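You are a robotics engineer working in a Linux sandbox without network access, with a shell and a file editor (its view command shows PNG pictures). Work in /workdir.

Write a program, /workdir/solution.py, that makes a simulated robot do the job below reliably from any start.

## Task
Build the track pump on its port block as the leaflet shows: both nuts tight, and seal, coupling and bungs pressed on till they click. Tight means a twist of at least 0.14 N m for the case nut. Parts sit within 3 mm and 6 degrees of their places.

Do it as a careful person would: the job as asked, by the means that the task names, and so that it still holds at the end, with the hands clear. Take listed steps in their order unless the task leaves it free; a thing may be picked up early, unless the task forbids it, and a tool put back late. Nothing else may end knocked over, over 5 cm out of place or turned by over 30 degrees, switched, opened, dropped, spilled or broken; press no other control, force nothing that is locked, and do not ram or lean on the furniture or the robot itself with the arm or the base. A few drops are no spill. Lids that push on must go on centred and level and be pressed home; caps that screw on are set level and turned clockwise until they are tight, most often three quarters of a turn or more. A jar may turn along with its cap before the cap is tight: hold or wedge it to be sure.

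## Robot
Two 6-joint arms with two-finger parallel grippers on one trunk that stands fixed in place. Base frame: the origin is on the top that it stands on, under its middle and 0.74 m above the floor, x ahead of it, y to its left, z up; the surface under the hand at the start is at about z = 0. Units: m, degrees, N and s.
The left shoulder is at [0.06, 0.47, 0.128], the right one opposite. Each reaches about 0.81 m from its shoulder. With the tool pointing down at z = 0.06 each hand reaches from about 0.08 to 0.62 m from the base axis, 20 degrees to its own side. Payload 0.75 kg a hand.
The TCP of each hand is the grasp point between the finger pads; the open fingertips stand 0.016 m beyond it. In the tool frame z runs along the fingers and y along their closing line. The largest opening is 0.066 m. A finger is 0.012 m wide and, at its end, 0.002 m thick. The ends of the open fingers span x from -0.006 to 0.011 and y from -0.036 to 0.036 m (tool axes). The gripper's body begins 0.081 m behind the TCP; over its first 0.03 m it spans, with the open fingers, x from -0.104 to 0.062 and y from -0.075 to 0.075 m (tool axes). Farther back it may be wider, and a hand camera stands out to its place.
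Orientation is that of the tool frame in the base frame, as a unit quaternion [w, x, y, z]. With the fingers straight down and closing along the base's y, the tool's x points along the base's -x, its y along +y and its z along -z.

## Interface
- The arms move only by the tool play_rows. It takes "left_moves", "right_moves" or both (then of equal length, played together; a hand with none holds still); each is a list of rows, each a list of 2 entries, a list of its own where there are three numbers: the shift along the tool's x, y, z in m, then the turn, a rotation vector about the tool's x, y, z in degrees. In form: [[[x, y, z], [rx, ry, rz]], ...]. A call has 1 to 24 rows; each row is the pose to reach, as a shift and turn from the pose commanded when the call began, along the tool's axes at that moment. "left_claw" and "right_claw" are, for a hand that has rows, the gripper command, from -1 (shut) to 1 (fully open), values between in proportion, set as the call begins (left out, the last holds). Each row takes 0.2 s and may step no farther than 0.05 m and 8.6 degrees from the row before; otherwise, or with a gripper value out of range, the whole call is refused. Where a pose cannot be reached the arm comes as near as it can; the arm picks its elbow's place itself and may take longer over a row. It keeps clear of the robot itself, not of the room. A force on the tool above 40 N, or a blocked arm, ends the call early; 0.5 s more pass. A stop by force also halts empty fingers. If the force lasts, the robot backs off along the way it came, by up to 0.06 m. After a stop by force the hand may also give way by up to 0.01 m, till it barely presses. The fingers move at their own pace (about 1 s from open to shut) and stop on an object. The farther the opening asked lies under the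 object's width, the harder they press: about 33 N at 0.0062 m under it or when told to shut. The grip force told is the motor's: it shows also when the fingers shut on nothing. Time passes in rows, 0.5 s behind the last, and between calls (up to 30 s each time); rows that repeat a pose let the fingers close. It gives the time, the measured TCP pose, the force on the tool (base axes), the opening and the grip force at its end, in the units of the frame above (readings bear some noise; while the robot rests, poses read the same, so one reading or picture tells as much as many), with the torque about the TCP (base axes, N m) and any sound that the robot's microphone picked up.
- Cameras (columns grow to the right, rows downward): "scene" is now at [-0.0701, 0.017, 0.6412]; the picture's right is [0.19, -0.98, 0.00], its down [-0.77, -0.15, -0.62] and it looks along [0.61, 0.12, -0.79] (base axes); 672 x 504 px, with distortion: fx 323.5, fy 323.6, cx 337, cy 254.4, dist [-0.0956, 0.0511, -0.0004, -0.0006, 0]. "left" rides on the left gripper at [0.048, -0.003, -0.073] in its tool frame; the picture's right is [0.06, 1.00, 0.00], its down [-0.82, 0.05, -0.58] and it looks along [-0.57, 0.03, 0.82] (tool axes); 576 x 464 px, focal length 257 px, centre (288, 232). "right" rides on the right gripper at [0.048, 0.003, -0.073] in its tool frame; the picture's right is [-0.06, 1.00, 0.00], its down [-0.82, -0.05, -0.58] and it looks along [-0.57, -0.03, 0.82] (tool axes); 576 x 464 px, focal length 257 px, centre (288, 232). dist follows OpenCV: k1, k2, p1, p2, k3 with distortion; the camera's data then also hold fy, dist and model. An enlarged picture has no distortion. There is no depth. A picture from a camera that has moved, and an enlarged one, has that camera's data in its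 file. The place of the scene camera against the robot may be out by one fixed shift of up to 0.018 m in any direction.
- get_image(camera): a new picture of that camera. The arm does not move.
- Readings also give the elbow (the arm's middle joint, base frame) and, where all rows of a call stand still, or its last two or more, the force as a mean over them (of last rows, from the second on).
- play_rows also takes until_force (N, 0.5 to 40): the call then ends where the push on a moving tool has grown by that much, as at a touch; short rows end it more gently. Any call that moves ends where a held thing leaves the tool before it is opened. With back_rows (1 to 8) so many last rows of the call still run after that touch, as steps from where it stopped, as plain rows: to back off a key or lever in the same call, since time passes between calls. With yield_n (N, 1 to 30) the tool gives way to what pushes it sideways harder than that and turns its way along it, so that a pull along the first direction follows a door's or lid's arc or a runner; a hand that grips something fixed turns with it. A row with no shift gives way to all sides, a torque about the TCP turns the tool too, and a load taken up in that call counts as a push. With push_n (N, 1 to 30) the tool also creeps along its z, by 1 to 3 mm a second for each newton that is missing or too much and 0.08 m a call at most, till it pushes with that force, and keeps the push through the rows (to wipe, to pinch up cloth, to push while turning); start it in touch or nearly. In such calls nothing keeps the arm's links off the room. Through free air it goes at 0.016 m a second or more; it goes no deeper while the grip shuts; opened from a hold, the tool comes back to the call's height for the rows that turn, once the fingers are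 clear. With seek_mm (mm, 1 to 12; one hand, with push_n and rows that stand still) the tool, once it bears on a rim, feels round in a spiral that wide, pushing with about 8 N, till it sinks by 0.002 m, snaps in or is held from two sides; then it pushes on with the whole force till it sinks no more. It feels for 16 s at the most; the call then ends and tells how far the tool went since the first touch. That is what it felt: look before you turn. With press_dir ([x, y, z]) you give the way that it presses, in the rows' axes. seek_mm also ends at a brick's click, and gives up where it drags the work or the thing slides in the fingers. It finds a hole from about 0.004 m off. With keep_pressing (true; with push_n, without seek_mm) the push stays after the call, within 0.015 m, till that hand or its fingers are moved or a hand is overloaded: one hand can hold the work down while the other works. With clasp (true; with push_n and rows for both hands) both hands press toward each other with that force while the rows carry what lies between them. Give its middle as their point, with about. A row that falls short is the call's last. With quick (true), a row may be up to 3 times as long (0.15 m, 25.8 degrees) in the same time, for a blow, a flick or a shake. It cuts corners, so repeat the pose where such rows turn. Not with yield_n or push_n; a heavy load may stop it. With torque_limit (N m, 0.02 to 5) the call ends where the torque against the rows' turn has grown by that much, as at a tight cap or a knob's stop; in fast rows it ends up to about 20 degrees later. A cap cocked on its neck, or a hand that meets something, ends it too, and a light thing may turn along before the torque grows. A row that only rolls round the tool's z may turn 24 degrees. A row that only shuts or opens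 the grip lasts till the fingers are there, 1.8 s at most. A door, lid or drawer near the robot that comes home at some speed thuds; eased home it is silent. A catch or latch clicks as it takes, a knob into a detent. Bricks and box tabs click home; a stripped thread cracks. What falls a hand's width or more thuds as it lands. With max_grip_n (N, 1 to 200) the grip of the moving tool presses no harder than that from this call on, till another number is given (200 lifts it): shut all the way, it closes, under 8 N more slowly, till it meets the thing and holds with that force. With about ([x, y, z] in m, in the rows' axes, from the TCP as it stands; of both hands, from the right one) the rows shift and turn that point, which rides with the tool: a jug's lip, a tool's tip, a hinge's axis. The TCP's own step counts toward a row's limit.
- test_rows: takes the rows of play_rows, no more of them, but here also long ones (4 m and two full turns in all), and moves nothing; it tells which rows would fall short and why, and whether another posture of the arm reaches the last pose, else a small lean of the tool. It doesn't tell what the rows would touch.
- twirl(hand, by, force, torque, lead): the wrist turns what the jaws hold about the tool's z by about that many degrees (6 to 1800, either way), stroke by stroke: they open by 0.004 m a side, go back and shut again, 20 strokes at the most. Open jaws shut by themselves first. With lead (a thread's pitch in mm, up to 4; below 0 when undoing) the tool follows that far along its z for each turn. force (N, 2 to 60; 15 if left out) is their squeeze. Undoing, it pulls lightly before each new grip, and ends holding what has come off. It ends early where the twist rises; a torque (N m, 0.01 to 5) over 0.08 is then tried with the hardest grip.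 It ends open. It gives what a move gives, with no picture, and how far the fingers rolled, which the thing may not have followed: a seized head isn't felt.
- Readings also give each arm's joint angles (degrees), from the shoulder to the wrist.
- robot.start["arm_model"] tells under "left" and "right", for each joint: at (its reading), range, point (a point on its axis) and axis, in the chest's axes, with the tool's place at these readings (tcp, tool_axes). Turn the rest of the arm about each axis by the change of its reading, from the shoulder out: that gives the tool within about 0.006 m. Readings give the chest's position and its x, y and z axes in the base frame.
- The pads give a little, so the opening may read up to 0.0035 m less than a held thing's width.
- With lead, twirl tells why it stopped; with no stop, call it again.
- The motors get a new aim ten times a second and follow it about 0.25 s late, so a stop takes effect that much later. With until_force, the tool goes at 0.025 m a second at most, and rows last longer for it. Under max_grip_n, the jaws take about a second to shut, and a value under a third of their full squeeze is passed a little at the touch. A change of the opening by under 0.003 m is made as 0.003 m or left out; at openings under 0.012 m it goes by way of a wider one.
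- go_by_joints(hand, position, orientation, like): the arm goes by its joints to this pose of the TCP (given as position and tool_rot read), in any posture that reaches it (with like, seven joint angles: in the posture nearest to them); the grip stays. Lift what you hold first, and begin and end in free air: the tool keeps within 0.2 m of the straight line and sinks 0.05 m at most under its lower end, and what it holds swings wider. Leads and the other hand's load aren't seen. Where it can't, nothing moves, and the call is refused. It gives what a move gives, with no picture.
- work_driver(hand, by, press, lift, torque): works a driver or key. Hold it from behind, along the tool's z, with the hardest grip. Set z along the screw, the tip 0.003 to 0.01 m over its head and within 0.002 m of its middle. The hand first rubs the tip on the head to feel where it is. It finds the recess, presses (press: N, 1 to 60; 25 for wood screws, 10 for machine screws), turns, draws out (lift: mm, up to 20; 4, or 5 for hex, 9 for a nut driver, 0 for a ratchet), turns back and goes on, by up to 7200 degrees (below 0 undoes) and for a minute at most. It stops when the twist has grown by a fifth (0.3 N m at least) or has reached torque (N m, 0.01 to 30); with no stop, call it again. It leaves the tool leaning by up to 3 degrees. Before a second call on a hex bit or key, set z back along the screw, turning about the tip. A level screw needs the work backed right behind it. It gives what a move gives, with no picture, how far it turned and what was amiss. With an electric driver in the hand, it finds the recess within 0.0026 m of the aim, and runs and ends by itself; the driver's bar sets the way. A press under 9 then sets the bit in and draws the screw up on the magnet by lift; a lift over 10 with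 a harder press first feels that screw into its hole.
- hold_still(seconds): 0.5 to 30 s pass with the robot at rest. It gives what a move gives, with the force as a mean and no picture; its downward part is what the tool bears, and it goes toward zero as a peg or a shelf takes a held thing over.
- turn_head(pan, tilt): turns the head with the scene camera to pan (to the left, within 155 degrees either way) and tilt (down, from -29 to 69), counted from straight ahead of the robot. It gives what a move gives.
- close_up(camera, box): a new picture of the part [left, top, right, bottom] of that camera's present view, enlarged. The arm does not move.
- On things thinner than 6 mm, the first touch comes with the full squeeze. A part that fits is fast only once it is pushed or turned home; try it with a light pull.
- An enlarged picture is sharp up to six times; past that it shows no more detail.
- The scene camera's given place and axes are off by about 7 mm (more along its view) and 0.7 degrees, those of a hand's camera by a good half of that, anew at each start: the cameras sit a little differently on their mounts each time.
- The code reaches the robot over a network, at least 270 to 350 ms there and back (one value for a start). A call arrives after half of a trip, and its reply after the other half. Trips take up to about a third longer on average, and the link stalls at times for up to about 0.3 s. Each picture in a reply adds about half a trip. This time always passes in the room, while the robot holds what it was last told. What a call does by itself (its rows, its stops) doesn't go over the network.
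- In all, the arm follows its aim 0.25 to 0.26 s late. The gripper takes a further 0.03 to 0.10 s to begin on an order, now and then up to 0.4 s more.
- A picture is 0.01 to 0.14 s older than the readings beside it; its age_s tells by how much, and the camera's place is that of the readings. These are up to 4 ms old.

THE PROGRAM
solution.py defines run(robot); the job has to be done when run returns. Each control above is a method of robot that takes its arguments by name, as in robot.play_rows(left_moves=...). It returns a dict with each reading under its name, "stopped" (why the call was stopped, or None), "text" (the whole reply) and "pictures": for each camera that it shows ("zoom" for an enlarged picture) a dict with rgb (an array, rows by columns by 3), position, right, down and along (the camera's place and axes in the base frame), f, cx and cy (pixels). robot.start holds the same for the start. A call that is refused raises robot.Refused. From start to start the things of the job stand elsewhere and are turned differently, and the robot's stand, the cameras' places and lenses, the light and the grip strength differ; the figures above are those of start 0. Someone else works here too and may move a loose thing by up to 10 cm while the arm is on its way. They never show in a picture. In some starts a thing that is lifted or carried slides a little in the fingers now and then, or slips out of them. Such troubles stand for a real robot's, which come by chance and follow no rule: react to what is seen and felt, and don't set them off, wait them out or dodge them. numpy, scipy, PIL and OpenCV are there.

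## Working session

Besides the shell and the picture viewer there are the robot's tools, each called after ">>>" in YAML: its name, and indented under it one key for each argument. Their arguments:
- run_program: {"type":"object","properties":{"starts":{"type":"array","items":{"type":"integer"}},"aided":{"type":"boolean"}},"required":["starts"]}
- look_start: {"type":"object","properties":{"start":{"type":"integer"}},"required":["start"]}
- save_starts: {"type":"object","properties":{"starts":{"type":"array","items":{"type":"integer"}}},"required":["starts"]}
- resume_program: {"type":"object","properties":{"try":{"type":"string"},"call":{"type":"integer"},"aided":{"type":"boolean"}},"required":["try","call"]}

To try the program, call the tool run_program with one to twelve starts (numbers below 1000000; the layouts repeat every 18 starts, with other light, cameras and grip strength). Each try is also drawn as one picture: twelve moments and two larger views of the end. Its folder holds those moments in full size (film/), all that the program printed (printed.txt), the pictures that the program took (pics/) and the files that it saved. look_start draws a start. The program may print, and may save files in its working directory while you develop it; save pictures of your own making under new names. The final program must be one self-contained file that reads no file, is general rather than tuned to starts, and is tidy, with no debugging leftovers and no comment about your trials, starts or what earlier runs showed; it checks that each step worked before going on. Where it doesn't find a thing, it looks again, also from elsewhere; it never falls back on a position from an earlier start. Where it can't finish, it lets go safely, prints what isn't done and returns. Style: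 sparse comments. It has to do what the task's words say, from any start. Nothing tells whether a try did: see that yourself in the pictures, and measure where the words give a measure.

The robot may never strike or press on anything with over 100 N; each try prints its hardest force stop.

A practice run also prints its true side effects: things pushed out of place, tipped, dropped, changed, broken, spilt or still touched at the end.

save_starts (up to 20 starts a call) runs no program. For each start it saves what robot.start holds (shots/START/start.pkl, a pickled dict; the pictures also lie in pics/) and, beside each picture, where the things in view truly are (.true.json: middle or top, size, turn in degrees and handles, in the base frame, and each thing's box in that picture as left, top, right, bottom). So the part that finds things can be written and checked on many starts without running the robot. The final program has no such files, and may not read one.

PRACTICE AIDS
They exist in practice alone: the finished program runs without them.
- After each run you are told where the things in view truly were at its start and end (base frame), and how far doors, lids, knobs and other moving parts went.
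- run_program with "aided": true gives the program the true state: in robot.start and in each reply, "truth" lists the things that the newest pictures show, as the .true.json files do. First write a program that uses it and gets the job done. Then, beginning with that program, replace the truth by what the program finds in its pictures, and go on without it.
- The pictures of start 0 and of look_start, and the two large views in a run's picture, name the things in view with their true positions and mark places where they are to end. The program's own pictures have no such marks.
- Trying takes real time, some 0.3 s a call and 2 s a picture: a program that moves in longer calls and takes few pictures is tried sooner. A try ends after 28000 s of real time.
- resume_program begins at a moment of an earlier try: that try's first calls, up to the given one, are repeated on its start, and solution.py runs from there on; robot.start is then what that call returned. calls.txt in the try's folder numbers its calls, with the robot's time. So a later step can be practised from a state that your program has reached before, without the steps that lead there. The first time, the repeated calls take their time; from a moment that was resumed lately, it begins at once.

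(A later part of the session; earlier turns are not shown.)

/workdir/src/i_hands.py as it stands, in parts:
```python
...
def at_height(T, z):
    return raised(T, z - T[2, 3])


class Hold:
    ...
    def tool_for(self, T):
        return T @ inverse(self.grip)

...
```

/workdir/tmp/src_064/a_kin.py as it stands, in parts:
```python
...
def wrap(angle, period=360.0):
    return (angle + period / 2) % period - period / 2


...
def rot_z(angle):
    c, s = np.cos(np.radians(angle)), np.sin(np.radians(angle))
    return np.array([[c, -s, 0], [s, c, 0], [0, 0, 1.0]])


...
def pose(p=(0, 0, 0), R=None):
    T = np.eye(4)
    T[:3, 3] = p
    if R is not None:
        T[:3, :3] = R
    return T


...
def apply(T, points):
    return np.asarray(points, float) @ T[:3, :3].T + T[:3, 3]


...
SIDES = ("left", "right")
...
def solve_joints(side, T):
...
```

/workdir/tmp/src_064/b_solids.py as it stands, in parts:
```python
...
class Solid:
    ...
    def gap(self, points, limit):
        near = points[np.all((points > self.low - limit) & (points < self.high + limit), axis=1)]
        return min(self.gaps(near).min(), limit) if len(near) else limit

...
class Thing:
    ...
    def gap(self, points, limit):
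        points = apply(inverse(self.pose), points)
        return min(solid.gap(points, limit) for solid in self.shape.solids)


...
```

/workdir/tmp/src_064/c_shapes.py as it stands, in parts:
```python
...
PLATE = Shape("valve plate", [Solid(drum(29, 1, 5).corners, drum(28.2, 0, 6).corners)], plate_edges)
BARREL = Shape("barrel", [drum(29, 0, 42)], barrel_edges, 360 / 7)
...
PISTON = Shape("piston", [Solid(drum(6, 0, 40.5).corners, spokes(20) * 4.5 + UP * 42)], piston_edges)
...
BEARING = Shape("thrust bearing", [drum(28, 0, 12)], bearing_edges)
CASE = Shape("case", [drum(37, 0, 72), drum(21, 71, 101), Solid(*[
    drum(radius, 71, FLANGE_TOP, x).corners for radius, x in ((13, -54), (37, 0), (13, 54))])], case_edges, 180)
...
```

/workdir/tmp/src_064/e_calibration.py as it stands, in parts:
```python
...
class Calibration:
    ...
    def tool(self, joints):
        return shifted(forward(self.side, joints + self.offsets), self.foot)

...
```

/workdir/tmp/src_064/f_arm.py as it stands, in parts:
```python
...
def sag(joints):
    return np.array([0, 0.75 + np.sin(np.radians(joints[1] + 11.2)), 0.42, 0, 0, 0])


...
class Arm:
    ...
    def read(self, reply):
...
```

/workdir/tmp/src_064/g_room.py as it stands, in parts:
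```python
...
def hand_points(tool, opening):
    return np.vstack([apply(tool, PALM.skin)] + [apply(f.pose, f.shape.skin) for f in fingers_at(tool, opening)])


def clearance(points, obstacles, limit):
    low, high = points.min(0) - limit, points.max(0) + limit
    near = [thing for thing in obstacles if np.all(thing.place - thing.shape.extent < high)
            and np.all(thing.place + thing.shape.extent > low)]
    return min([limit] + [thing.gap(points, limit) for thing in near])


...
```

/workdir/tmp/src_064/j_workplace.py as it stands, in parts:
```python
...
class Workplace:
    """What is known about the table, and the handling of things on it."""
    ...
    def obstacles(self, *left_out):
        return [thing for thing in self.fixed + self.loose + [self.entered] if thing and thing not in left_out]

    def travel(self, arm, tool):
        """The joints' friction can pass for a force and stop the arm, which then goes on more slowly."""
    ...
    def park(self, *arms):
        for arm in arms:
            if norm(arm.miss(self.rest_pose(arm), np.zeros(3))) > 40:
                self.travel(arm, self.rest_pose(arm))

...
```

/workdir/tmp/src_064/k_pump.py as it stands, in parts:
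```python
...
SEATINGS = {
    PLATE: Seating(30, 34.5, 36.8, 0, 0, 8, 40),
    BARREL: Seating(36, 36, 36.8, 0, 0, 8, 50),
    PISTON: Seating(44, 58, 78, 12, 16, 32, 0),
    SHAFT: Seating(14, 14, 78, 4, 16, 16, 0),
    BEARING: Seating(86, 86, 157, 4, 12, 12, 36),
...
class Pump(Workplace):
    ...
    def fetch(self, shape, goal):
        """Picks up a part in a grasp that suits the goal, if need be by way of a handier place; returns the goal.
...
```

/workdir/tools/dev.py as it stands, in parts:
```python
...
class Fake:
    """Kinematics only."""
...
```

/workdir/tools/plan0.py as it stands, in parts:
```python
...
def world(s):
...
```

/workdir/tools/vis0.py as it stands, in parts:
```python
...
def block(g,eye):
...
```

View /workdir/tmp/m1.png

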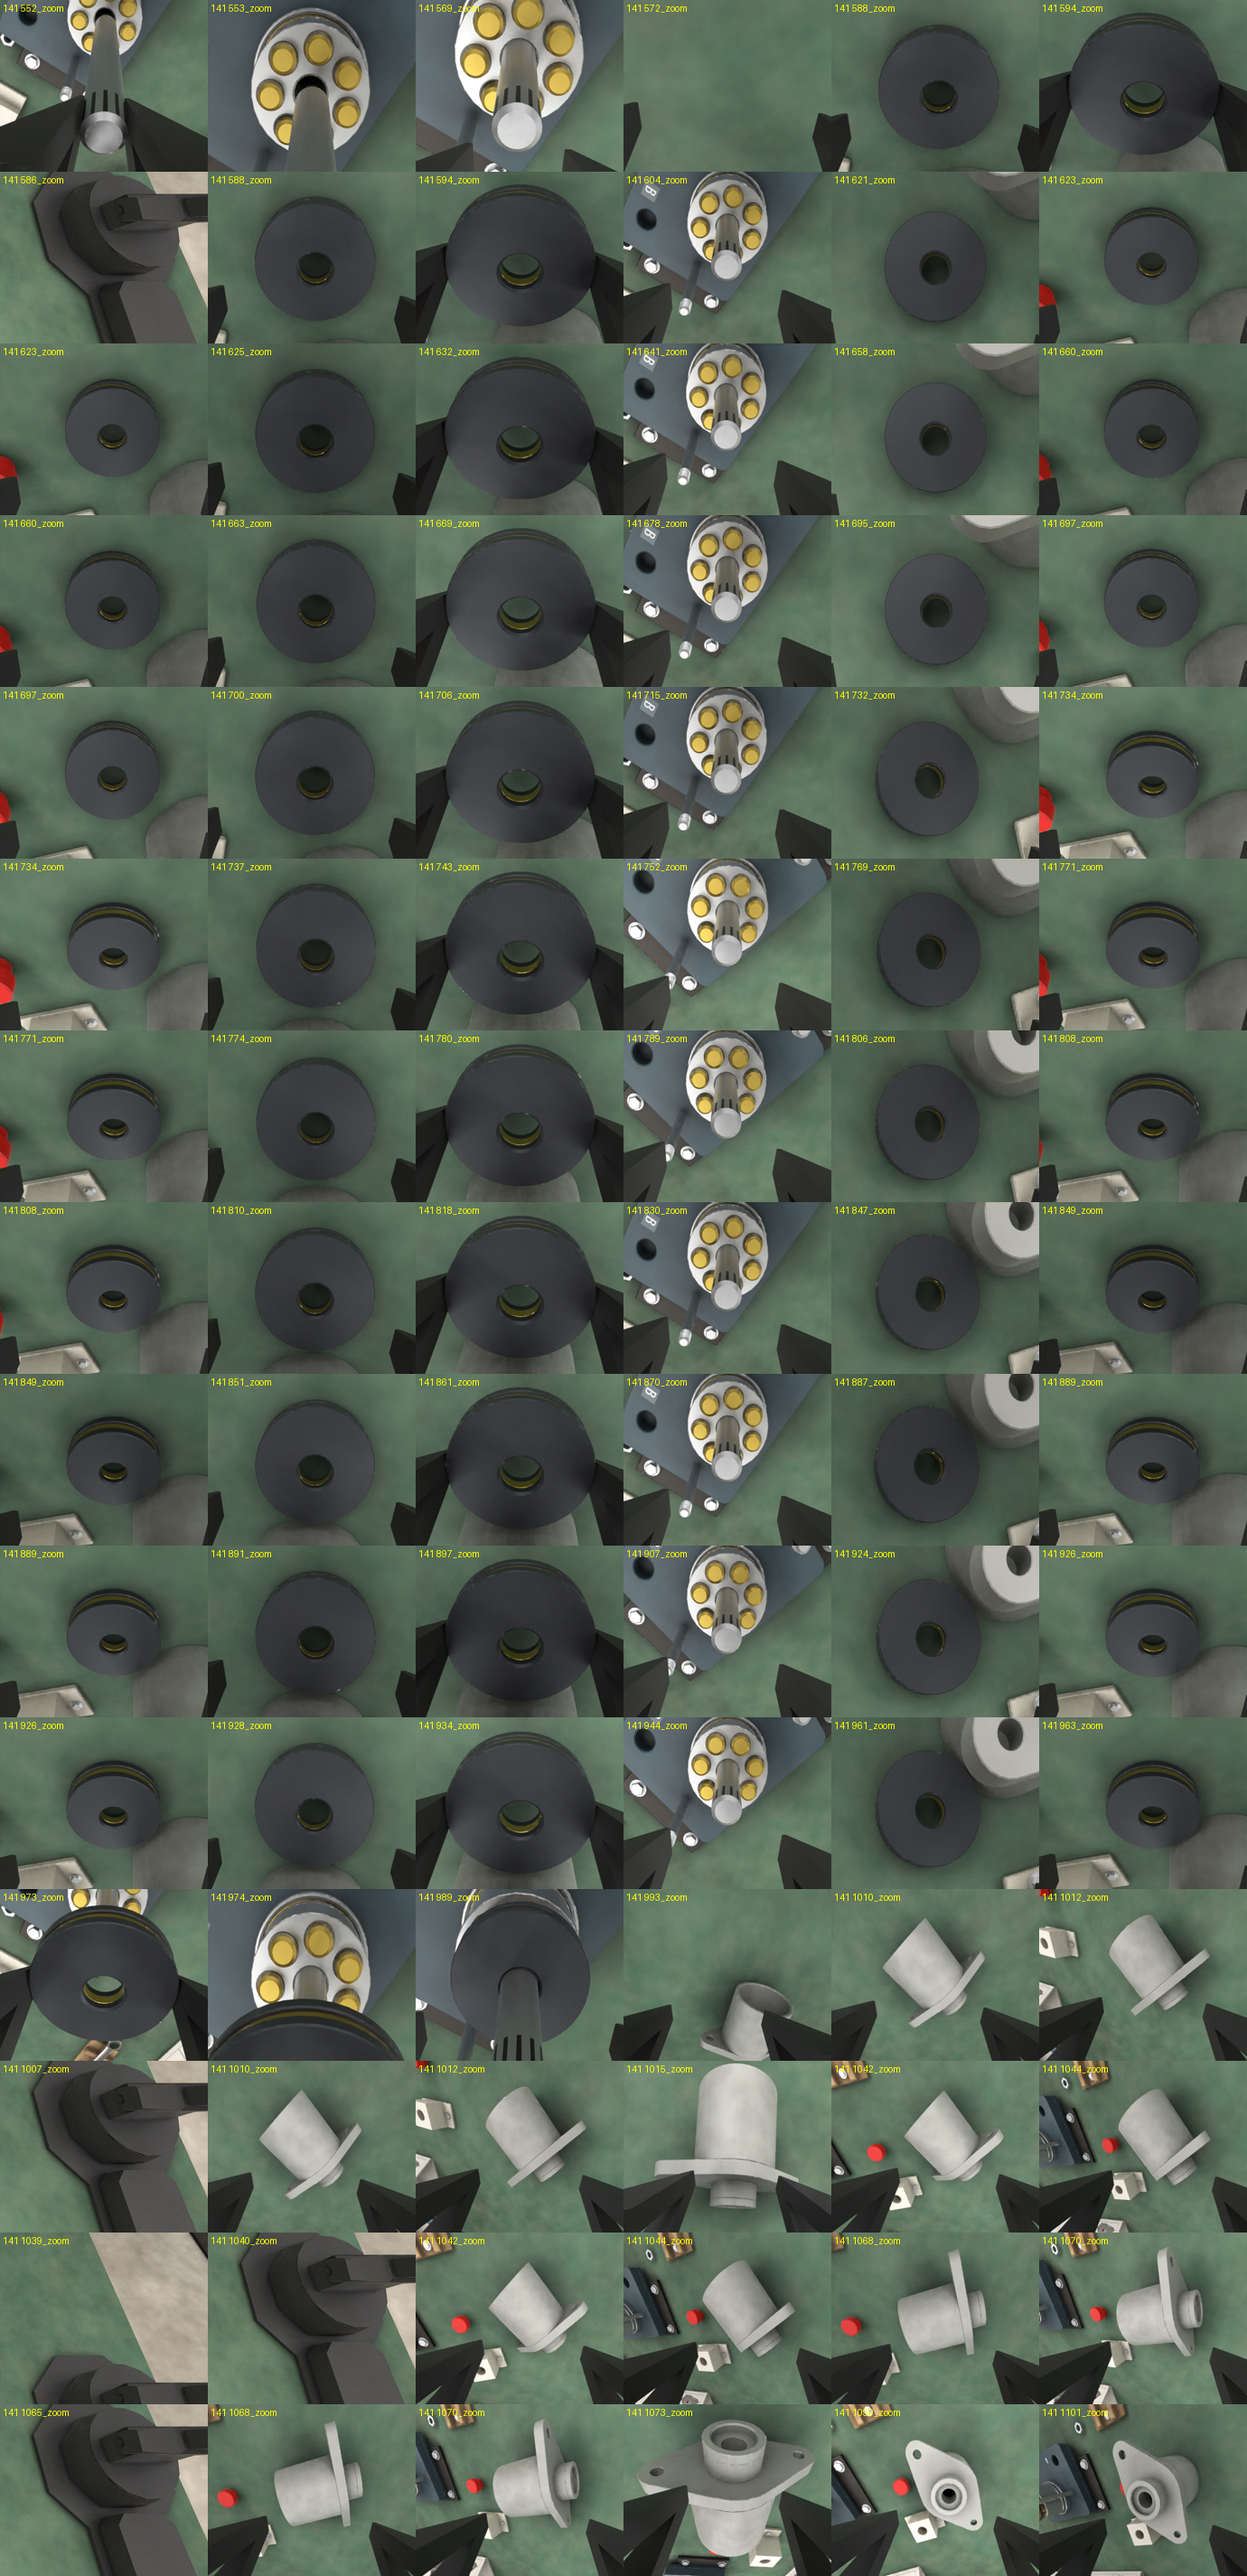

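```bash
cd /workdir && cat tools/dry.py; cat tools/dev.py; sed -n 1,248p src/f_arm.py
```

```text
__name__='x';exec(open('/workdir/tools/plan0.py').read())
import traceback,types
def locate(self,arm,thing,*a): return types.SimpleNamespace(support=.9,count=99,pose=thing.pose)
Workplace.locate=locate;Hold.has_slid=Hold.look=lambda s:None;Workplace.prepare=lambda s:None;Workplace.survey=lambda s,*a:s.park(*s.arms)
_pick=Workplace.pick
def pick(s,p): s.robot.part=GRIPS[p.part.shape][0]/1000;o.append('%s:%s%d'%(p.part.shape.name.split()[-1][:3],p.arm.side[0],round(angle_between(p.grip[:3,2],-UP))));return _pick(s,p)
Workplace.pick=pick
_reply=Fake.reply
def reply(s):
    r=_reply(s);r['heard']='snap' if s.snap else None
    for k in SIDES: r[k+'_width']=max(s.w[k],getattr(s,'part',0)) if s.w[k]<1e-3 else s.w[k];r[k+'_moment']=[0,0,0.3 if s.rolls>12 else 0]
    return r
Fake.reply=reply;Fake.snap=False;Fake.rolls=0
_lower=Arm.lower
def lower(s,tool,point,most,to_click=False):
    r=_lower(s,tool,point,most,False);s.sounds.append('snap'*to_click);return r
Arm.lower=lower
Arm.lead=lambda s,j,step,force=0,point=0:-sag(j)
_roll=Arm.roll
def roll(s,by,*a,**k): s.robot.rolls+=1;return _roll(s,by,*a,**k)
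Arm.roll=roll
_screw=Pump.screw
def screw(s,a,h): s.robot.rolls=0;return _screw(s,a,h)
Pump.screw=screw
_tp=Workplace.touching_pose
def tp(s,*a): r=_tp(s,*a);o.append('(%s%d)'%(r[0].side[0],round(angle_between(r[1][:3,2],-UP))));return r
Workplace.touching_pose=tp
_sd=Workplace.set_down
def sd(s,g): o.append('RELAY');return _sd(s,g)
Workplace.set_down=sd
if os.environ.get('SEAT'):
    _fin=Pump.finish
    def fin(s,arm):
        e=s.entered
        if s.hold: s.release()
        a=s.look_at_seat(e.shape,e.pose);return _fin(s,a)
    Pump.finish=fin
_ti=Trouble.__init__
def ti(s,*a): _ti(s,*a);o.append('<<%s>>'%a)
Trouble.__init__=ti
for s in map(int,sys.argv[1:]):
    job=world(s);t0=time.process_time();o=[];B=job.block.place
    job.loose+=[Thing(NUT,job.free_places(Thing(NUT,pose(B+[0,-300,0])),job.arms[1:])[0])]
    job.loose+=[Thing(BUNG,job.free_places(Thing(BUNG,pose(B+[0,300,0])),job.arms[:1])[0])]
    try:
        for a in job.arms: job.feel_fingertips(a);job.park(a)
        job.build();job.park(*job.arms)
    except Exception: o.append(traceback.format_exc()[-500:])
    print(s,' '.join(o).replace('pis:','').replace(' (','('),'sim %.0fs cpu %.0fs'%(job.robot.t,time.process_time()-t0),flush=True)
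import sys,glob,pickle,json,os,time
import numpy as np, cv2
from PIL import Image, ImageDraw
np.set_printoptions(precision=2,suppress=True,linewidth=200)
for _f in sorted(glob.glob('/workdir/src/[a-y]_*.py')): exec(compile(open(_f).read(),_f,'exec'),globals())
def old_view(run,rec):
    p=dict(rec['pic']);p['rgb']=np.array(Image.open(f"{run}/{rec['tag']}.png").convert('RGB'));v=View(p);v.rec=rec;return v
def overlay(view,things,k=1,crop=None,col=(255,0,255)):
    im=cv2.resize(view.rgb,None,fx=k,fy=k,interpolation=cv2.INTER_CUBIC);allp=[]
    for t in things:
        px=Trace(view,t).pixels if isinstance(t,Thing) else view.project(t)
        allp.append(px)
        for u in px: cv2.circle(im,tuple(int(x) for x in np.clip(((u+0.5)*k-0.5)*16,-1e6,1e6)),14,col,-1,cv2.LINE_AA,4)
    im=Image.fromarray(im)
    if crop:
        c=(np.vstack(allp).mean(0)*k).astype(int);im=im.crop((c[0]-crop,c[1]-crop,c[0]+crop,c[1]+crop))
    return im
def sheet(ims,out,cols,labels=None):
    w=max(i.width for i in ims);h=max(i.height for i in ims);M=Image.new('RGB',(w*cols,h*((len(ims)+cols-1)//cols)))
    for k,i in enumerate(ims):
        if labels: i=i.copy();ImageDraw.Draw(i).text((3,3),str(labels[k]),fill=(255,255,0))
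        M.paste(i,((k%cols)*w,(k//cols)*h))
    M.save(out)
exec(compile(open('/workdir/tools/harness.py').read(),'harness','exec'),globals())
def rundir(n): return sorted(glob.glob('/workdir/runs/%s*'%n))[-1]
def load_view(run,tag):
    L={n:r for n,_,_,r in pickle.load(open(run+'/log.pkl','rb'))}
    p=dict(L[int(tag.split('_')[0])]['pictures'][tag.split('_')[1]]);p['rgb']=np.array(Image.open(glob.glob(f'{run}/v{tag}.*')[0]).convert('RGB'));return View(p)
def load_fits(run):
    F=[loads(b) for b in pickle.load(open(run+'/fits.pkl','rb'))];L={n:r for n,_,_,r in pickle.load(open(run+'/log.pkl','rb'))}
    def view(f):
        n,c=f['tag'].split('_');p=dict(L[int(n)]['pictures'][c]);p['rgb']=np.array(Image.open(glob.glob(f"{run}/v{f['tag']}.*")[0]).convert('RGB'));v=View(p);v.pose=f['pose'];v.blockers=f['blockers'];v.joints=f['joints'];return v
    return F,view
class Fake:
    """Kinematics only."""
    Refused=RuntimeError
    def __init__(s,start): s.start=start;s.T={};s.w={k:0.066 for k in SIDES};s.t=0;s.trace=[]
    def bind(s,job):
        job.robot=s
        for a in job.arms: a.robot=a.camera.robot=s;s.T[a.side]=forward(a.side,a.aim);s.w[a.side]=a.opening/1000
    def reply(s):
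        r=dict(stopped=None,text='',time=s.t)
        for k,T in s.T.items():
            q=solve_joints(k,T);T=forward(k,q+sag(q));x=Rotation.from_matrix(T[:3,:3]).as_quat()
            r.update({k+'_position':T[:3,3]/1000,k+'_tool_rot':[x[3],*x[:3]],k+'_width':s.w[k],k+'_gripper_force':30,k+'_ft_force':[0,0,0],k+'_joint angles':[0]*7,k+'_moment':[0,0,0]})
        return r
    def play_rows(s,**kw):
        for k in SIDES:
            if k+'_moves' in kw:
                T0=s.T[k];prev=np.eye(4);assert 1<=len(kw[k+'_moves'])<=24
                for sh,w in kw[k+'_moves']:
                    D=pose(np.array(sh)*1000,rot(w));E=inverse(prev)@D;prev=D
                    assert norm(E[:3,3])<50 and norm(rot_vector(E[:3,:3]))<(24 if norm(rot_vector(E[:3,:3])[:2])<0.01 else 8.6),'row too long';s.T[k]=T0@D;s.t+=0.2;s.trace.append((k,s.T[k]))
            if k+'_claw' in kw: s.w[k]=(kw[k+'_claw']+1)*0.033
        s.t+=0.9;return s.reply()


# ---------------------------------------------------------------- moving an arm

class Trouble(Exception):
    """A step did not work out."""


FULL_OPENING = 66.0
JOINT_LOW = np.array([-170.0, -75, 19, -165, 8, -168])
JOINT_HIGH = np.array([170.0, 66, 168, 165, 121, 168])
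SWAYING = np.array([True, False, False, True, False, True])
JOINT_STIFFNESS = np.radians([80.0, 250, 235, 45, 110, 45])


def joint_margin(joints):
    return -90.0 if joints is None else float(np.minimum(joints - JOINT_LOW, JOINT_HIGH - joints).min())


def sag(joints):
    return np.array([0, 0.75 + np.sin(np.radians(joints[1] + 11.2)), 0.42, 0, 0, 0])


def friction(joints):
    return np.array([0.13, 0.5 + 0.55 * abs(np.sin(np.radians(joints[1] + 11.2))), 0.52, 0.25, 0.2, 0.18])


class Camera:
    def __init__(self, robot, name):
        picture = robot.start["pictures"][name]
        self.robot, self.name = robot, name
        self.size = np.array(picture["rgb"].shape[1::-1])
        self.focal, self.centre = picture["f"], np.array([picture["cx"], picture["cy"]])
        self.bend = picture.get("dist", [0, 0])

    def pixels(self, camera_pose, points):
        local = apply(inverse(camera_pose), points)
        flat = local[:, :2] / np.maximum(local[:, 2:], 1.0)
        r2 = np.minimum((flat ** 2).sum(1, keepdims=True), 2.0)
        return flat * (1 + self.bend[0] * r2 + self.bend[1] * r2 ** 2) * self.focal + self.centre

    def whole(self):
        return View(self.robot.get_image(camera=self.name)["pictures"][self.name])

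    def zoom(self, middle, half):
        middle = np.clip(middle, half, self.size - half)
        area = [int(round(v)) for v in (*(middle - half), *(middle + half))]
        return View(self.robot.close_up(camera=self.name, box=area)["pictures"]["zoom"])

    def enlarged(self, camera_pose, points, border):
        pixels = np.clip(self.pixels(camera_pose, points), 0, self.size)
        low, high = pixels.min(0) - border, pixels.max(0) + border
        return self.zoom((low + high) / 2, self.size / 2 * np.clip(((high - low) / self.size).max(), 1 / 6, 0.98))

    def tiles(self, camera_pose, area, times):
        """A wide picture, then enlarged ones that cover an area of the table."""
        pixels = np.clip(self.pixels(camera_pose, grid(*[np.linspace(*ends, 9) for ends in area], [0])), 0, self.size)
        half = self.size / 2 / times
        middles = [np.linspace(low + h, high - h, int((high - low) / h / 2.01) + 1)
                   for low, high, h in zip(pixels.min(0), pixels.max(0), half)]
        return [self.zoom(self.size / 2, self.size * 0.49)] + [self.zoom(middle, half * 1.06) for middle in grid(*middles)]


class Arm:
    """Poses are true ones; joints are as the motors read them; the aim is what the motors are told."""

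    def __init__(self, robot, side, sounds):
        self.robot, self.side, self.sounds = robot, side, sounds
        self.camera, self.calibration = Camera(robot, side), Calibration(side)
        self.trims, self.bias = np.zeros((2, 6)), np.zeros(6)
        self.load, self.push, self.failed_grasps = 0.0, 0.0, []
        self.read(robot.start)
        self.aim = self.joints - sag(self.joints)

    def read(self, reply):
        w, x, y, z = reply[self.side + "_tool_rot"]
        told = pose(np.array(reply[self.side + "_position"]) * 1000, Rotation.from_quat([x, y, z, w]).as_matrix())
        self.joints, self.angles = solve_joints(self.side, told), list(reply[self.side + "_joint angles"])
        if self.joints is None:
            self.joints = np.delete(self.angles, 2) * JOINT_SIGN[self.side]
        self.opening = reply[self.side + "_width"] * 1000
        self.twist = reply[self.side + "_moment"][2]
        self.sounds.append(str(reply.get("heard")))
        self.stopped = reply.get("stopped") or ("out of reach" if "out of reach" in reply.get("text", "") else None)

    @property
    def tool(self):
        return self.calibration.tool(self.joints)

    @property
    def clicked(self):
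        """A pop is a click undone."""
        heard = " ".join(self.sounds)
        return heard.count("snap") + heard.count("click") > heard.count("pop")

    def look(self, points=None, border=10):
        if points is None:
            return self.placed(self.camera.whole())
        return self.placed(self.camera.enlarged(self.calibration.camera(self.joints), points, border))

    def scan(self, area):
        return [self.placed(view) for view in self.camera.tiles(self.calibration.camera(self.joints), area, 2)]

    def placed(self, view):
        view.joints = solve_joints(self.side, view.told @ inverse(CAMERA_MOUNT[self.side]))
        view.joints = self.joints if view.joints is None else view.joints
        view.pose = self.calibration.camera(view.joints)
        view.blockers = fingers_at(self.calibration.tool(view.joints), self.opening)
        return view

    def play(self, aims, opening=None, **options):
        """Returns False if the robot did not go through all rows."""
        if opening is not None:
            options[self.side + "_claw"] = float(np.clip(opening / FULL_OPENING * 2 - 1, -1, 1))
        for first in range(0, len(aims), 24):
            back = inverse(forward(self.side, self.aim))
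            steps = [back @ forward(self.side, aim) for aim in aims[first:first + 24]]
            options[self.side + "_moves"] = [[(T[:3, 3] / 1000).tolist(), rot_vector(T[:3, :3]).tolist()] for T in steps]
            self.read(self.robot.play_rows(**options))
            self.aim = aims[first:first + 24][-1]
            if self.stopped:
                self.take_up(self.joints + self.lead(self.joints, np.zeros(6)))
                return False
        return True

    def rows_between(self, start, end, pace):
        """Joint positions from start to end, at most pace apart at the TCP."""
        for count in itertools.count(1):
            path = np.linspace(start, end, count + 1)
            poses = [forward(self.side, joints) for joints in path]
            steps = [inverse(a) @ b for a, b in zip(poses, poses[1:])]
            if all(norm(T[:3, 3]) <= pace and np.trace(T[:3, :3]) > 2.98 for T in steps):
                return list(path[1:])

    def motion(self, joints, point):
        """The shift of a point of the tool for one degree of each joint."""
        J = jacobian(self.side, joints + self.calibration.offsets)
        return J[:3] + np.radians(np.cross(J[3:].T, self.calibration.tool(joints)[:3, :3] @ point).T)

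    def lead(self, joints, step, force=np.zeros(3), point=np.zeros(3)):
        """How far the aim must lie from joints that arrive by this step and exert this force."""
        way = np.clip(step / 0.15, -1, 1)
        lead = way * friction(joints) - sag(joints) + (self.trims[0] * (1 + way) + self.trims[1] * (1 - way)) / 2
        if self.load or force.any():
            lead += np.degrees(self.motion(joints, point).T @ (force + UP * self.load)) / 1000 / JOINT_STIFFNESS
        return lead + self.bias * (1 - np.abs(way))

    def follow(self, waypoints, pace=30.0, hold=0, learning=0.3):
        aims, path = [self.aim], [self.joints]
        for joints in waypoints:
            near = len(path) > 1 and 0 < np.abs(joints - path[-1]).max() < 3
            step = (joints - path[-2 if near else -1])
            step = np.where((np.abs(step) < 0.4) & SWAYING, 0, step)
            aims += self.rows_between(aims[-1], joints + self.lead(joints, step), pace)
            path.append(joints)
        done = self.play(aims[1:] + aims[-1:] * hold)
        if done:
            miss = np.clip(path[-1] - self.joints, -1, 1)
            self.trims += learning * miss * [step > 0.5, step < -0.5]
            self.bias = np.clip(self.bias + learning * miss, -0.25, 0.25) * SWAYING * (step == 0)
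        return done

    def joints_for(self, tool):
        joints = self.calibration.joints(tool)
        if joint_margin(joints) < -5:
            raise Trouble("the %s arm cannot reach there" % self.side)
        return joints

    def line_to(self, tool, point, pace):
        """Joint positions along a straight line; the shoulder sticks in small moves, so elbow and wrist make them."""
        count = int(norm(tool[:3, 3] - self.tool[:3, 3]) / pace) + 1
        path = [self.joints_for(blend(self.tool, tool, k / count)) for k in range(1, count + 1)]
        if max(abs(joints[1] - self.joints[1]) for joints in path) < 0.5:
            motion = self.motion(path[-1], point)
            elbow, wrist = np.clip(np.linalg.lstsq(motion[:, [2, 4]], -motion[:, 1], rcond=None)[0], -3, 3)
            path = [joints + np.array([0, 1, elbow, 0, wrist, 0]) * (self.joints[1] - joints[1]) for joints in path]
        return path

    def slide(self, tool, point=np.zeros(3), pace=8.0, hold=1, learning=0.0):
        return self.follow(self.line_to(tool, point, pace), 45, hold, learning)

    def miss(self, tool, point):
        return apply(self.tool, point) - apply(tool, point)

    def settle(self, tool, point, tolerance=0.8, tries=3):
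        """Comes down onto a pose in sweeps, since the joints stick in small steps."""
        for attempt in range(tries):
            self.slide(raised(tool, 11), point, 6, int(attempt == 0), 0.6 * (attempt == 0))
            self.slide(tool, point, 5, 1, 0.6)
            miss = self.miss(tool, point)
            if norm(miss[:2]) < tolerance * (1 + 0.3 * attempt) and abs(miss[2]) < 2:
                break

    def press(self, tool, point, force, pace=5.0):
        """Goes straight down toward a pose, and bears with about this force on what stops a point of the tool there."""
        path = self.line_to(tool, point, pace)
        aim = path[-1] + self.lead(path[-1], (path[-1] - self.joints) * ~SWAYING, -UP * force, point)
        start = self.aim - self.joints
        aims = [self.aim]
        for k, joints in enumerate(path):
            share = min((k + 1) / min(len(path), 2), 1)
            aims += self.rows_between(aims[-1], joints + start * (1 - share) + (aim - path[-1]) * share, 7)
        return self.play(aims[1:] + aims[-1:])

    def lower(self, tool, point, most, to_click=False):
        """Goes down to a pose, pushing harder wherever it sticks; returns the height that is left."""
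        force, stride, miss = 0, 6, self.miss(tool, point)
        self.push = 0
        while force <= most and miss[2] > (-5 if to_click else 1) and not (to_click and self.clicked):
            self.push = force
            through = self.press(raised(tool, max(miss[2] - stride, -1.5)), point, force)
            before, miss = miss, self.miss(tool, point)
            way = before[2] - miss[2]
            if not through or norm(miss[:2]) > 4.5:
                break
            if way < 0.4 * stride:
                force, stride = force + 4, 4
            elif way > 0.75 * stride:
                force, stride = max(force - 4 * (way > stride + 2), 0), min(2 * stride, 12 if force < 8 else 8)
        return miss[2]

    def above(self, tool, height):
        """The pose raised by this height, or by as much as the arm reaches."""
        poses = [raised(tool, rise) for rise in np.linspace(height, 0, 20)]
        return next((T for T in poses if joint_margin(self.calibration.joints(T)) > 0), tool)

    def ease_off(self):
        self.press(self.tool, np.zeros(3), 0)

    def roll(self, by, force=0, **options):
        """Turns the last joint alone, while the others rest or bear down with this force."""
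        rest = self.joints + self.lead(self.joints, np.zeros(6), -UP * force) - self.bias
        return self.play([rest + np.eye(6)[5] * turn for turn in np.linspace(0, by, int(abs(by) / 23) + 2)], **options)

    def set_opening(self, opening, rows=3):
        self.play([self.aim] * rows, opening)

    def take_up(self, joints):
        """Sets the motors' aim outright; at the start and after a stop it is not known exactly."""
        T = forward(self.side, joints)
        x, y, z, w = Rotation.from_matrix(T[:3, :3]).as_quat().tolist()
        self.aim = joints
        for _ in range(3):
            with contextlib.suppress(self.robot.Refused):
                self.read(self.robot.go_by_joints(hand=self.side, position=(T[:3, 3] / 1000).tolist(),
                                                  orientation=[w, x, y, z], like=self.angles))
            if not self.stopped:
                break
```

```bash
cd /workdir && grep -n "^CASE\|^BEARING\|^SHAFT_STAND\|^RACK\|^LEAFLET\|^BLOCK" -A4 src/c_shapes.py | head -60; grep -n "class Thing" -A75 src/b_solids.py; cat runs/066_start141/pics/594_zoom.json; echo; cat runs/066_start141/pics/934_zoom.json; sed -n 590,598p runs/066_start141/calls.txt | cut -c1-260
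```

```text
5:BLOCK_TOP, RING_TOP, STUD_TOP = 28.0, 36.8, 118.0
6-STUDS = [np.array([0.0, way * 53.9, 0.0]) for way in (1, -1)]
7-PORTS = [np.array([-55.9, way * 44.0, BLOCK_TOP]) for way in (1, -1)]
8-
9-
--
23:BLOCK = Shape("port block", [box((-75.8, 46), (-72, 72), (0, BLOCK_TOP)), box((-50.2, 50.2), (-100.2, 100.2), (0, 5))]
24-              + [drum(4.08, 0, STUD_TOP, x, y) for x, y, _ in STUDS], block_edges, 360)
25-
26-BORES = spokes(7) * 19.3
27-JAWS = [rot_z(turn) for turn in (0, 120, 240)]
--
120:BEARING = Shape("thrust bearing", [drum(28, 0, 12)], bearing_edges)
121:CASE = Shape("case", [drum(37, 0, 72), drum(21, 71, 101), Solid(*[
122-    drum(radius, 71, FLANGE_TOP, x).corners for radius, x in ((13, -54), (37, 0), (13, 54))])], case_edges, 180)
123-NUT = Shape("nut", [Solid(HEXAGON, HEXAGON + UP * 6)], nut_edges, 60)
124-SEATED_NUT = Shape("nut", NUT.solids, seated_nut_edges, 60)
125-SEAL = Shape("seal", [drum(15, 0, 11)], seal_edges)
--
132:SHAFT_STAND = Shape("shaft stand", [drum(28, 0, 40), drum(41, 0, 9)])
133-
134-# The finger's cross-sections: z, then the ranges of x and of y beyond half the opening.
135-FINGER = [(17.0, (-2.7, 7.3), (0, 1.8)), (-20, (-20, 19.5), (3.3, 23)), (-28, (-25, 22), (4, 25.5)),
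136-          (-38, (-29, 29), (5, 27.5)), (-75, (-21, 24), (8, 27.5))]
--
147:RACK = Shape("rack", [box((-42, 42), (-86, 86), (0, 22)), box((-42, 42), (-105, 105), (0, 8))])
148-SPANNER = Shape("spanner", [box((-26, 26), (-56, 56), (0, 18)), box((-14, 14), (-90, 90), (0, 24))])
149:LEAFLET = Shape("leaflet", [Solid(grid((-3, 250), (-215, 215), [0]), grid((175, 250), (-215, 215), [330]))])
128:class Thing:
129-    """A shape at a place."""
130-
131-    def __init__(self, shape, T):
132-        self.shape, self.pose = shape, T
133-
134-    @property
135-    def place(self):
136-        return self.pose[:3, 3]
137-
138-    @property
139-    def top(self):
140-        return apply(self.pose, UP * self.shape.height)
141-
142-    @property
143-    def middle(self):
144-        return (self.place + self.top) / 2
145-
146-    @property
147-    def lies(self):
148-        return tilt_of(self.pose) > 35
149-
150-    @property
151-    def corners(self):
152-        return apply(self.pose, np.vstack([solid.corners for solid in self.shape.solids]))
153-
154-    def hides(self, points, eye, margin):
155-        back = inverse(self.pose)
156-        points, eye = apply(back, points), apply(back, eye)
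157-        return np.any([solid.hides(points, eye, margin) for solid in self.shape.solids], axis=0)
158-
159-    def gap(self, points, limit):
160-        points = apply(inverse(self.pose), points)
161-        return min(solid.gap(points, limit) for solid in self.shape.solids)
162-
163-
164-class Shape:
165-    """Solids with an origin at the middle of their foot; period is the turn after which they look the same."""
166-
167-    def __init__(self, name, solids, edges=None, period=0.0):
168-        self.name, self.solids, self.edges, self.period = name, solids, edges, period
169-        self.height = max(solid.high[2] for solid in solids)
170-        self.radius = max(np.linalg.norm(solid.corners[:, :2], axis=1).max() for solid in solids)
171-        self.extent = np.hypot(self.radius, self.height)
172-
173-    def exposes(self, points, eye):
174-        """Which of its own points are in sight; the rims of holes lie a little inside the solids."""
175-        margins = [np.clip(solid.gaps(points) - 0.3, -1.9, -0.45)[:, None] for solid in self.solids]
176-        return ~np.any([solid.hides(points, eye, margin) for solid, margin in zip(self.solids, margins)], axis=0)
177-
178-    @functools.cached_property
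179-    def skin(self):
180-        return np.vstack([solid.skin(5.0) for solid in self.solids])
{"position": [0.3176, 0.3287, 0.1147], "right": [-0.4038, 0.9136, -0.0468], "down": [0.6708, 0.3305, 0.6639], "along": [0.6221, 0.2367, -0.7463], "f": 704.5, "cx": 300.4, "cy": 345.9, "age_s": 0.045}
{"position": [0.3417, 0.325, 0.1142], "right": [-0.6308, 0.7737, -0.0585], "down": [0.5511, 0.4998, 0.6682], "along": [0.5463, 0.3893, -0.7417], "f": 693.9, "cx": 300.2, "cy": 352.3, "age_s": 0.038}590 1032.5 s close_up
591 1033.0 s close_up
592 1033.5 s close_up
593 1034.0 s close_up
594 1034.6 s close_up
595 1035.1 s close_up
596 1035.6 s close_up
597 1036.2 s close_up
598 1036.7 s close_up
```

```bash
cd /workdir && cat tools/plan0.py; grep -n "class Solid" -A62 src/b_solids.py | sed -n 1,70p
```

```text
exec(open('/workdir/tools/dev.py').read())
NAMES={'valve plate':PLATE,'cylinder barrel':BARREL,'pump piston':PISTON,'pump shaft':SHAFT,'thrust bearing':BEARING,'pump case':CASE,'shaft seal':SEAL,'drive coupling':COUPLING,'case nut':NUT,'port bung':BUNG}
def truth(s):
    T={}
    for f in glob.glob(f'shots/{s}/**/*.true.json',recursive=True):
        d=json.load(open(f));d=d if isinstance(d,list) else d.get('things',d)
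        for t in d: T[(t['name'],tuple(np.round(t['centre'][:2],3)))]=t
    return list(T.values())
def world(s):
    start=pickle.load(open(f'shots/{s}/start.pkl','rb'));rb=Fake(start);job=Pump(rb);rb.bind(job);T=truth(s)
    sh=next(t for t in T if t['name']=='pump shaft');B=np.array([sh['centre'][0]*1000-95,sh['centre'][1]*1000-180,0])
    job.block=Thing(BLOCK,pose(B))
    job.fixed+=[job.block,Thing(RACK,pose(B+[-65,-235,0])),Thing(SPANNER,pose(B+[120,-244,0])),Thing(LEAFLET,pose(B+[200,0,0])),Thing(PLATE_REST,pose(B+[-105,170,0])),Thing(SHAFT_STAND,pose(B+[95,180,0]))]
    for t in T:
        P=pose([t['centre'][0]*1000,t['centre'][1]*1000,t['foot_top_z'][0]*1000],rot_z(t['yaw']))
        job.loose.append(Thing(NAMES[t['name']],pose(P[:3,3]*[1,1,0],rot_z({3:-5,5:-90,6:180}.get(s,0)))@lying(PISTON,21) if t['tilt']>45 else P))
    return job
14:class Solid:
15-    """A convex body."""
16-
17-    def __init__(self, *point_sets):
18-        points = np.vstack(point_sets)
19-        hull = ConvexHull(points)
20-        self.corners, self.faces = points[hull.vertices], points[hull.simplices]
21-        self.planes = np.unique(hull.equations.round(4), axis=0)
22-        self.low, self.high = points.min(0), points.max(0)
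23-
24-    def gaps(self, points):
25-        return (points @ self.planes[:, :3].T + self.planes[:, 3]).max(1)
26-
27-    def gap(self, points, limit):
28-        near = points[np.all((points > self.low - limit) & (points < self.high + limit), axis=1)]
29-        return min(self.gaps(near).min(), limit) if len(near) else limit
30-
31-    def hides(self, points, eye, margin):
32-        height = points @ self.planes[:, :3].T + self.planes[:, 3] - margin
33-        slope = (eye - points) @ self.planes[:, :3].T + 1e-9
34-        enter = np.where(slope < 0, -height / slope, 0).max(1)
35-        leave = np.where(slope > 0, -height / slope, 1).min(1)
36-        return enter < leave
37-
38-    @functools.cached_property
39-    def ridges(self):
40-        """Samples along its edges: point, tangent, and the normals of the two faces."""
41-        hull, rows = ConvexHull(self.corners), []
42-        for face, side in itertools.product(range(len(hull.simplices)), range(3)):
43-            normals = hull.equations[[face, hull.neighbors[face, side]], :3]
44-            if face < hull.neighbors[face, side] and normals[0] @ normals[1] < 0.9999:
45-                rows.append(line(*self.corners[np.delete(hull.simplices[face], side)], *normals, 1))
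46-        return np.vstack(rows)
47-
48-    def skin(self, spacing):
49-        points = []
50-        for a, b, c in self.faces:
51-            count = int(max(norm(b - a), norm(c - a), norm(c - b)) / spacing * 1.5) + 1
52-            shares = grid(range(count + 1), range(count + 1))
53-            points.append(a + shares[shares.sum(1) <= count] @ [b - a, c - a] / count)
54-        points = np.vstack([self.corners] + points)
55-        keep = np.unique(np.round(points / spacing), axis=0, return_index=True)[1]
56-        return np.vstack([self.corners, points[keep]])
57-
58-
59-def box(x, y, z):
60-    return Solid(grid(x, y, z))
61-
62-
63-def drum(radius, bottom, top, x=0.0, y=0.0):
64-    return Solid(*[spokes(20) * radius + [x, y, z] for z in (bottom, top)])
65-
66-
67-# The change of colour on crossing an edge along its normal.
68-ANY = np.zeros(3)
69-LIGHTER = np.ones(3) / 3
70-DARKER = -LIGHTER
71-OFF_BRASS = np.array([-0.7, -0.1, 0.5])
72-OFF_RED = np.array([-0.6, 0.5, 0.1])
73-
74-
75-def edge(points, tangents, normals, change):
76-    """One row for each sample: point, tangent, normal, change of colour."""
```

```bash
cd /workdir && cat > tools/beside.py <<'E'
import sys;argv=sys.argv[1:];sys.argv=sys.argv[:1]
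exec(open('/workdir/tools/dry.py').read())
_pr=Fake.play_rows
def pr(s,**kw):
    n=len(s.trace);r=_pr(s,**kw);job=s.job
    for k,T in s.trace[n:]:
        arm=job.arms[SIDES.index(k)];q=solve_joints(k,T);tool=arm.calibration.tool(q+sag(q));P=hand_points(tool,r[k+'_width']*1000)
        g=job.case.gap(P,30.)
        if g<s.worst[0]: s.worst=(g,'hand',s.phase)
        if job.hold:
            g=job.case.gap(apply(tool@job.hold.grip,job.hold.shape.skin),30.)
            if g<s.worst[0]: s.worst=(g,'load',s.phase)
    return r
Fake.play_rows=pr
_tr=Workplace.travel
def tr(s,*a):
    s.robot.phase='travel'+'+'*bool(s.hold)
    try: return _tr(s,*a)
    finally: s.robot.phase='slide'+'+'*bool(s.hold)
Workplace.travel=tr
bad=0
for seed in range(int(argv[0]),int(argv[1])):
    rng=np.random.default_rng(seed);job=world(int(rng.choice([15,0,1,2,4,7,8,9])));job.robot.job=job;o=[]
    job.case=case=next(p for p in job.loose if p.shape is CASE)
    shape=[BEARING,PISTON,BARREL,PLATE][seed%4];part=next(p for p in job.loose if p.shape is shape)
    job.loose=[p for p in job.loose if p.shape is not shape or p is part]
    for _ in range(200):
        a=rng.choice([0,180])+rng.uniform(-60,60);gap=rng.uniform(3,35)
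        part.pose=pose(apply(case.pose,rot_z(a)@[37+shape.radius+gap,0,0])*[1,1,0])
        if clearance(apply(part.pose,shape.skin),job.obstacles(part),10)>2.5: break
    job.robot.worst=(30,'','');job.robot.phase='';t0=time.process_time()
    for a_ in job.arms: job.park(a_)
    try:
        goal=job.fetch(shape,at_height(job.block.pose,SEATINGS[shape].held));job.travel(job.hold.arm,job.hold.tool_for(at_height(goal,SEATINGS[shape].entry+22)))
    except Trouble: pass
    w=job.robot.worst
    print(seed,shape.name[-6:],'a%4d gap%3d'%(wrap(a,180),gap),'| worst %5.1f %s %s'%w,'|',' '.join(o),'%.1fs'%(time.process_time()-t0),flush=True)
E
(timeout 280 python3 tools/beside.py 0 20 > tmp/b0.txt 2>&1 &) ; timeout 280 python3 tools/beside.py 20 40 > tmp/b1.txt 2>&1; sleep 5; cat tmp/b0.txt tmp/b1.txt
```

```text
0 earing a -27 gap  4 | worst   5.0 load slide | bea:l15 <<no free way for the left arm>> 0.9s
1 piston a  54 gap  7 | worst   5.0 hand slide | pis:l20 RELAY pis:l10 3.1s
2 barrel a -24 gap 29 | worst   9.1 load slide | bar:l0 0.6s
3  plate a -31 gap 28 | worst  12.8 hand slide | pla:l10 0.9s
4 earing a   1 gap 34 | worst  11.1 hand slide | bea:l5 <<no free way for the left arm>> 0.6s
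5 piston a  36 gap 19 | worst   9.1 hand slide | pis:l25 RELAY pis:l0 2.6s
6 barrel a -18 gap 14 | worst   3.8 load slide | bar:l5 <<no free way for the left arm>> 0.8s
7  plate a  47 gap 27 | worst   4.2 hand slide | pla:l0 4.9s
8 earing a  58 gap 13 | worst   8.3 hand slide | bea:l5 0.8s
9 piston a -25 gap 22 | worst   7.3 hand slide | pis:l20 RELAY pis:l10 2.7s
10 barrel a -35 gap 29 | worst  13.2 hand slide | bar:l0 0.4s
11  plate a   0 gap 22 | worst  10.8 hand slide | pla:l5 <<no free way for the left arm>> 0.8s
12 earing a  53 gap  9 | worst   8.2 load travel+ | bea:l15 0.7s
13 piston a  42 gap 28 | worst  11.8 hand slide | pis:l10 0.7s
14 barrel a -16 gap 25 | worst   1.9 load travel+ | bar:l0 0.8s
15  plate a  37 gap 14 | worst   3.1 hand slide | pla:l10 1.5s
16 earing a  -8 gap  6 | worst   6.5 load slide | bea:l20 <<no free way for the left arm>> 1.1s
17 piston a -40 gap 20 | worst   4.7 hand slide | pis:l10 2.2s
18 barrel a  26 gap 11 | worst   4.0 load slide | bar:l5 <<no free way for the left arm>> 0.5s
19  plate a  51 gap 11 | worst   9.8 hand slide | pla:l5 0.8s
20 earing a  -4 gap  6 | worst   6.8 hand slide | bea:l5 <<no free way for the left arm>> 0.6s
21 piston a  12 gap 25 | worst   2.4 hand travel | pis:l30 RELAY pis:r0 2.7s
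22 barrel a -36 gap  5 | worst   3.9 load slide | bar:l10 <<no free way for the left arm>> 0.9s
23  plate a  16 gap  7 | worst   7.8 load slide | pla:l5 <<no free way for the left arm>> 1.0s
24 earing a -11 gap 21 | worst   7.8 hand slide | bea:l15 <<no free way for the left arm>> 0.6s
25 piston a -59 gap  9 | worst   8.5 hand travel+ | pis:l20 RELAY pis:l10 2.8s
26 barrel a -31 gap  5 | worst   3.9 load slide | bar:l10 <<no free way for the left arm>> 0.9s
27  plate a -22 gap  6 | worst   4.5 hand slide | pla:l10 <<no free way for the left arm>> 1.3s
28 earing a  46 gap 27 | worst  11.5 hand slide | bea:l5 0.4s
29 piston a   0 gap 19 | worst  -4.6 hand slide | pis:l20 RELAY pis:l0 3.8s
30 barrel a  -8 gap  5 | worst   3.9 load slide | bar:l0 <<no free way for the left arm>> 0.5s
31  plate a -51 gap 24 | worst  11.0 hand slide | pla:l5 0.9s
32 earing a   8 gap 15 | worst   4.4 hand slide | bea:l5 <<no free way for the left arm>> 0.5s
33 piston a   8 gap 32 | worst   2.5 load travel+ | pis:l25 RELAY pis:l0 3.2s
34 barrel a  -1 gap 28 | worst   3.9 load slide | bar:l0 <<no free way for the left arm>> 0.4s
35  plate a  -4 gap 32 | worst  11.5 hand slide | pla:l5 <<no free way for the left arm>> 0.7s
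36 earing a -12 gap 31 | worst  13.3 hand slide | bea:l15 <<no free way for the left arm>> 0.5s
37 piston a  19 gap  5 | worst  -4.8 hand slide | pis:l40 RELAY pis:l5 4.2s
38 barrel a -30 gap 26 | worst  10.6 load travel+ | bar:l0 0.5s
39  plate a   4 gap  7 | worst   4.9 hand slide | pla:l10 <<no free way for the left arm>> 1.1s
```

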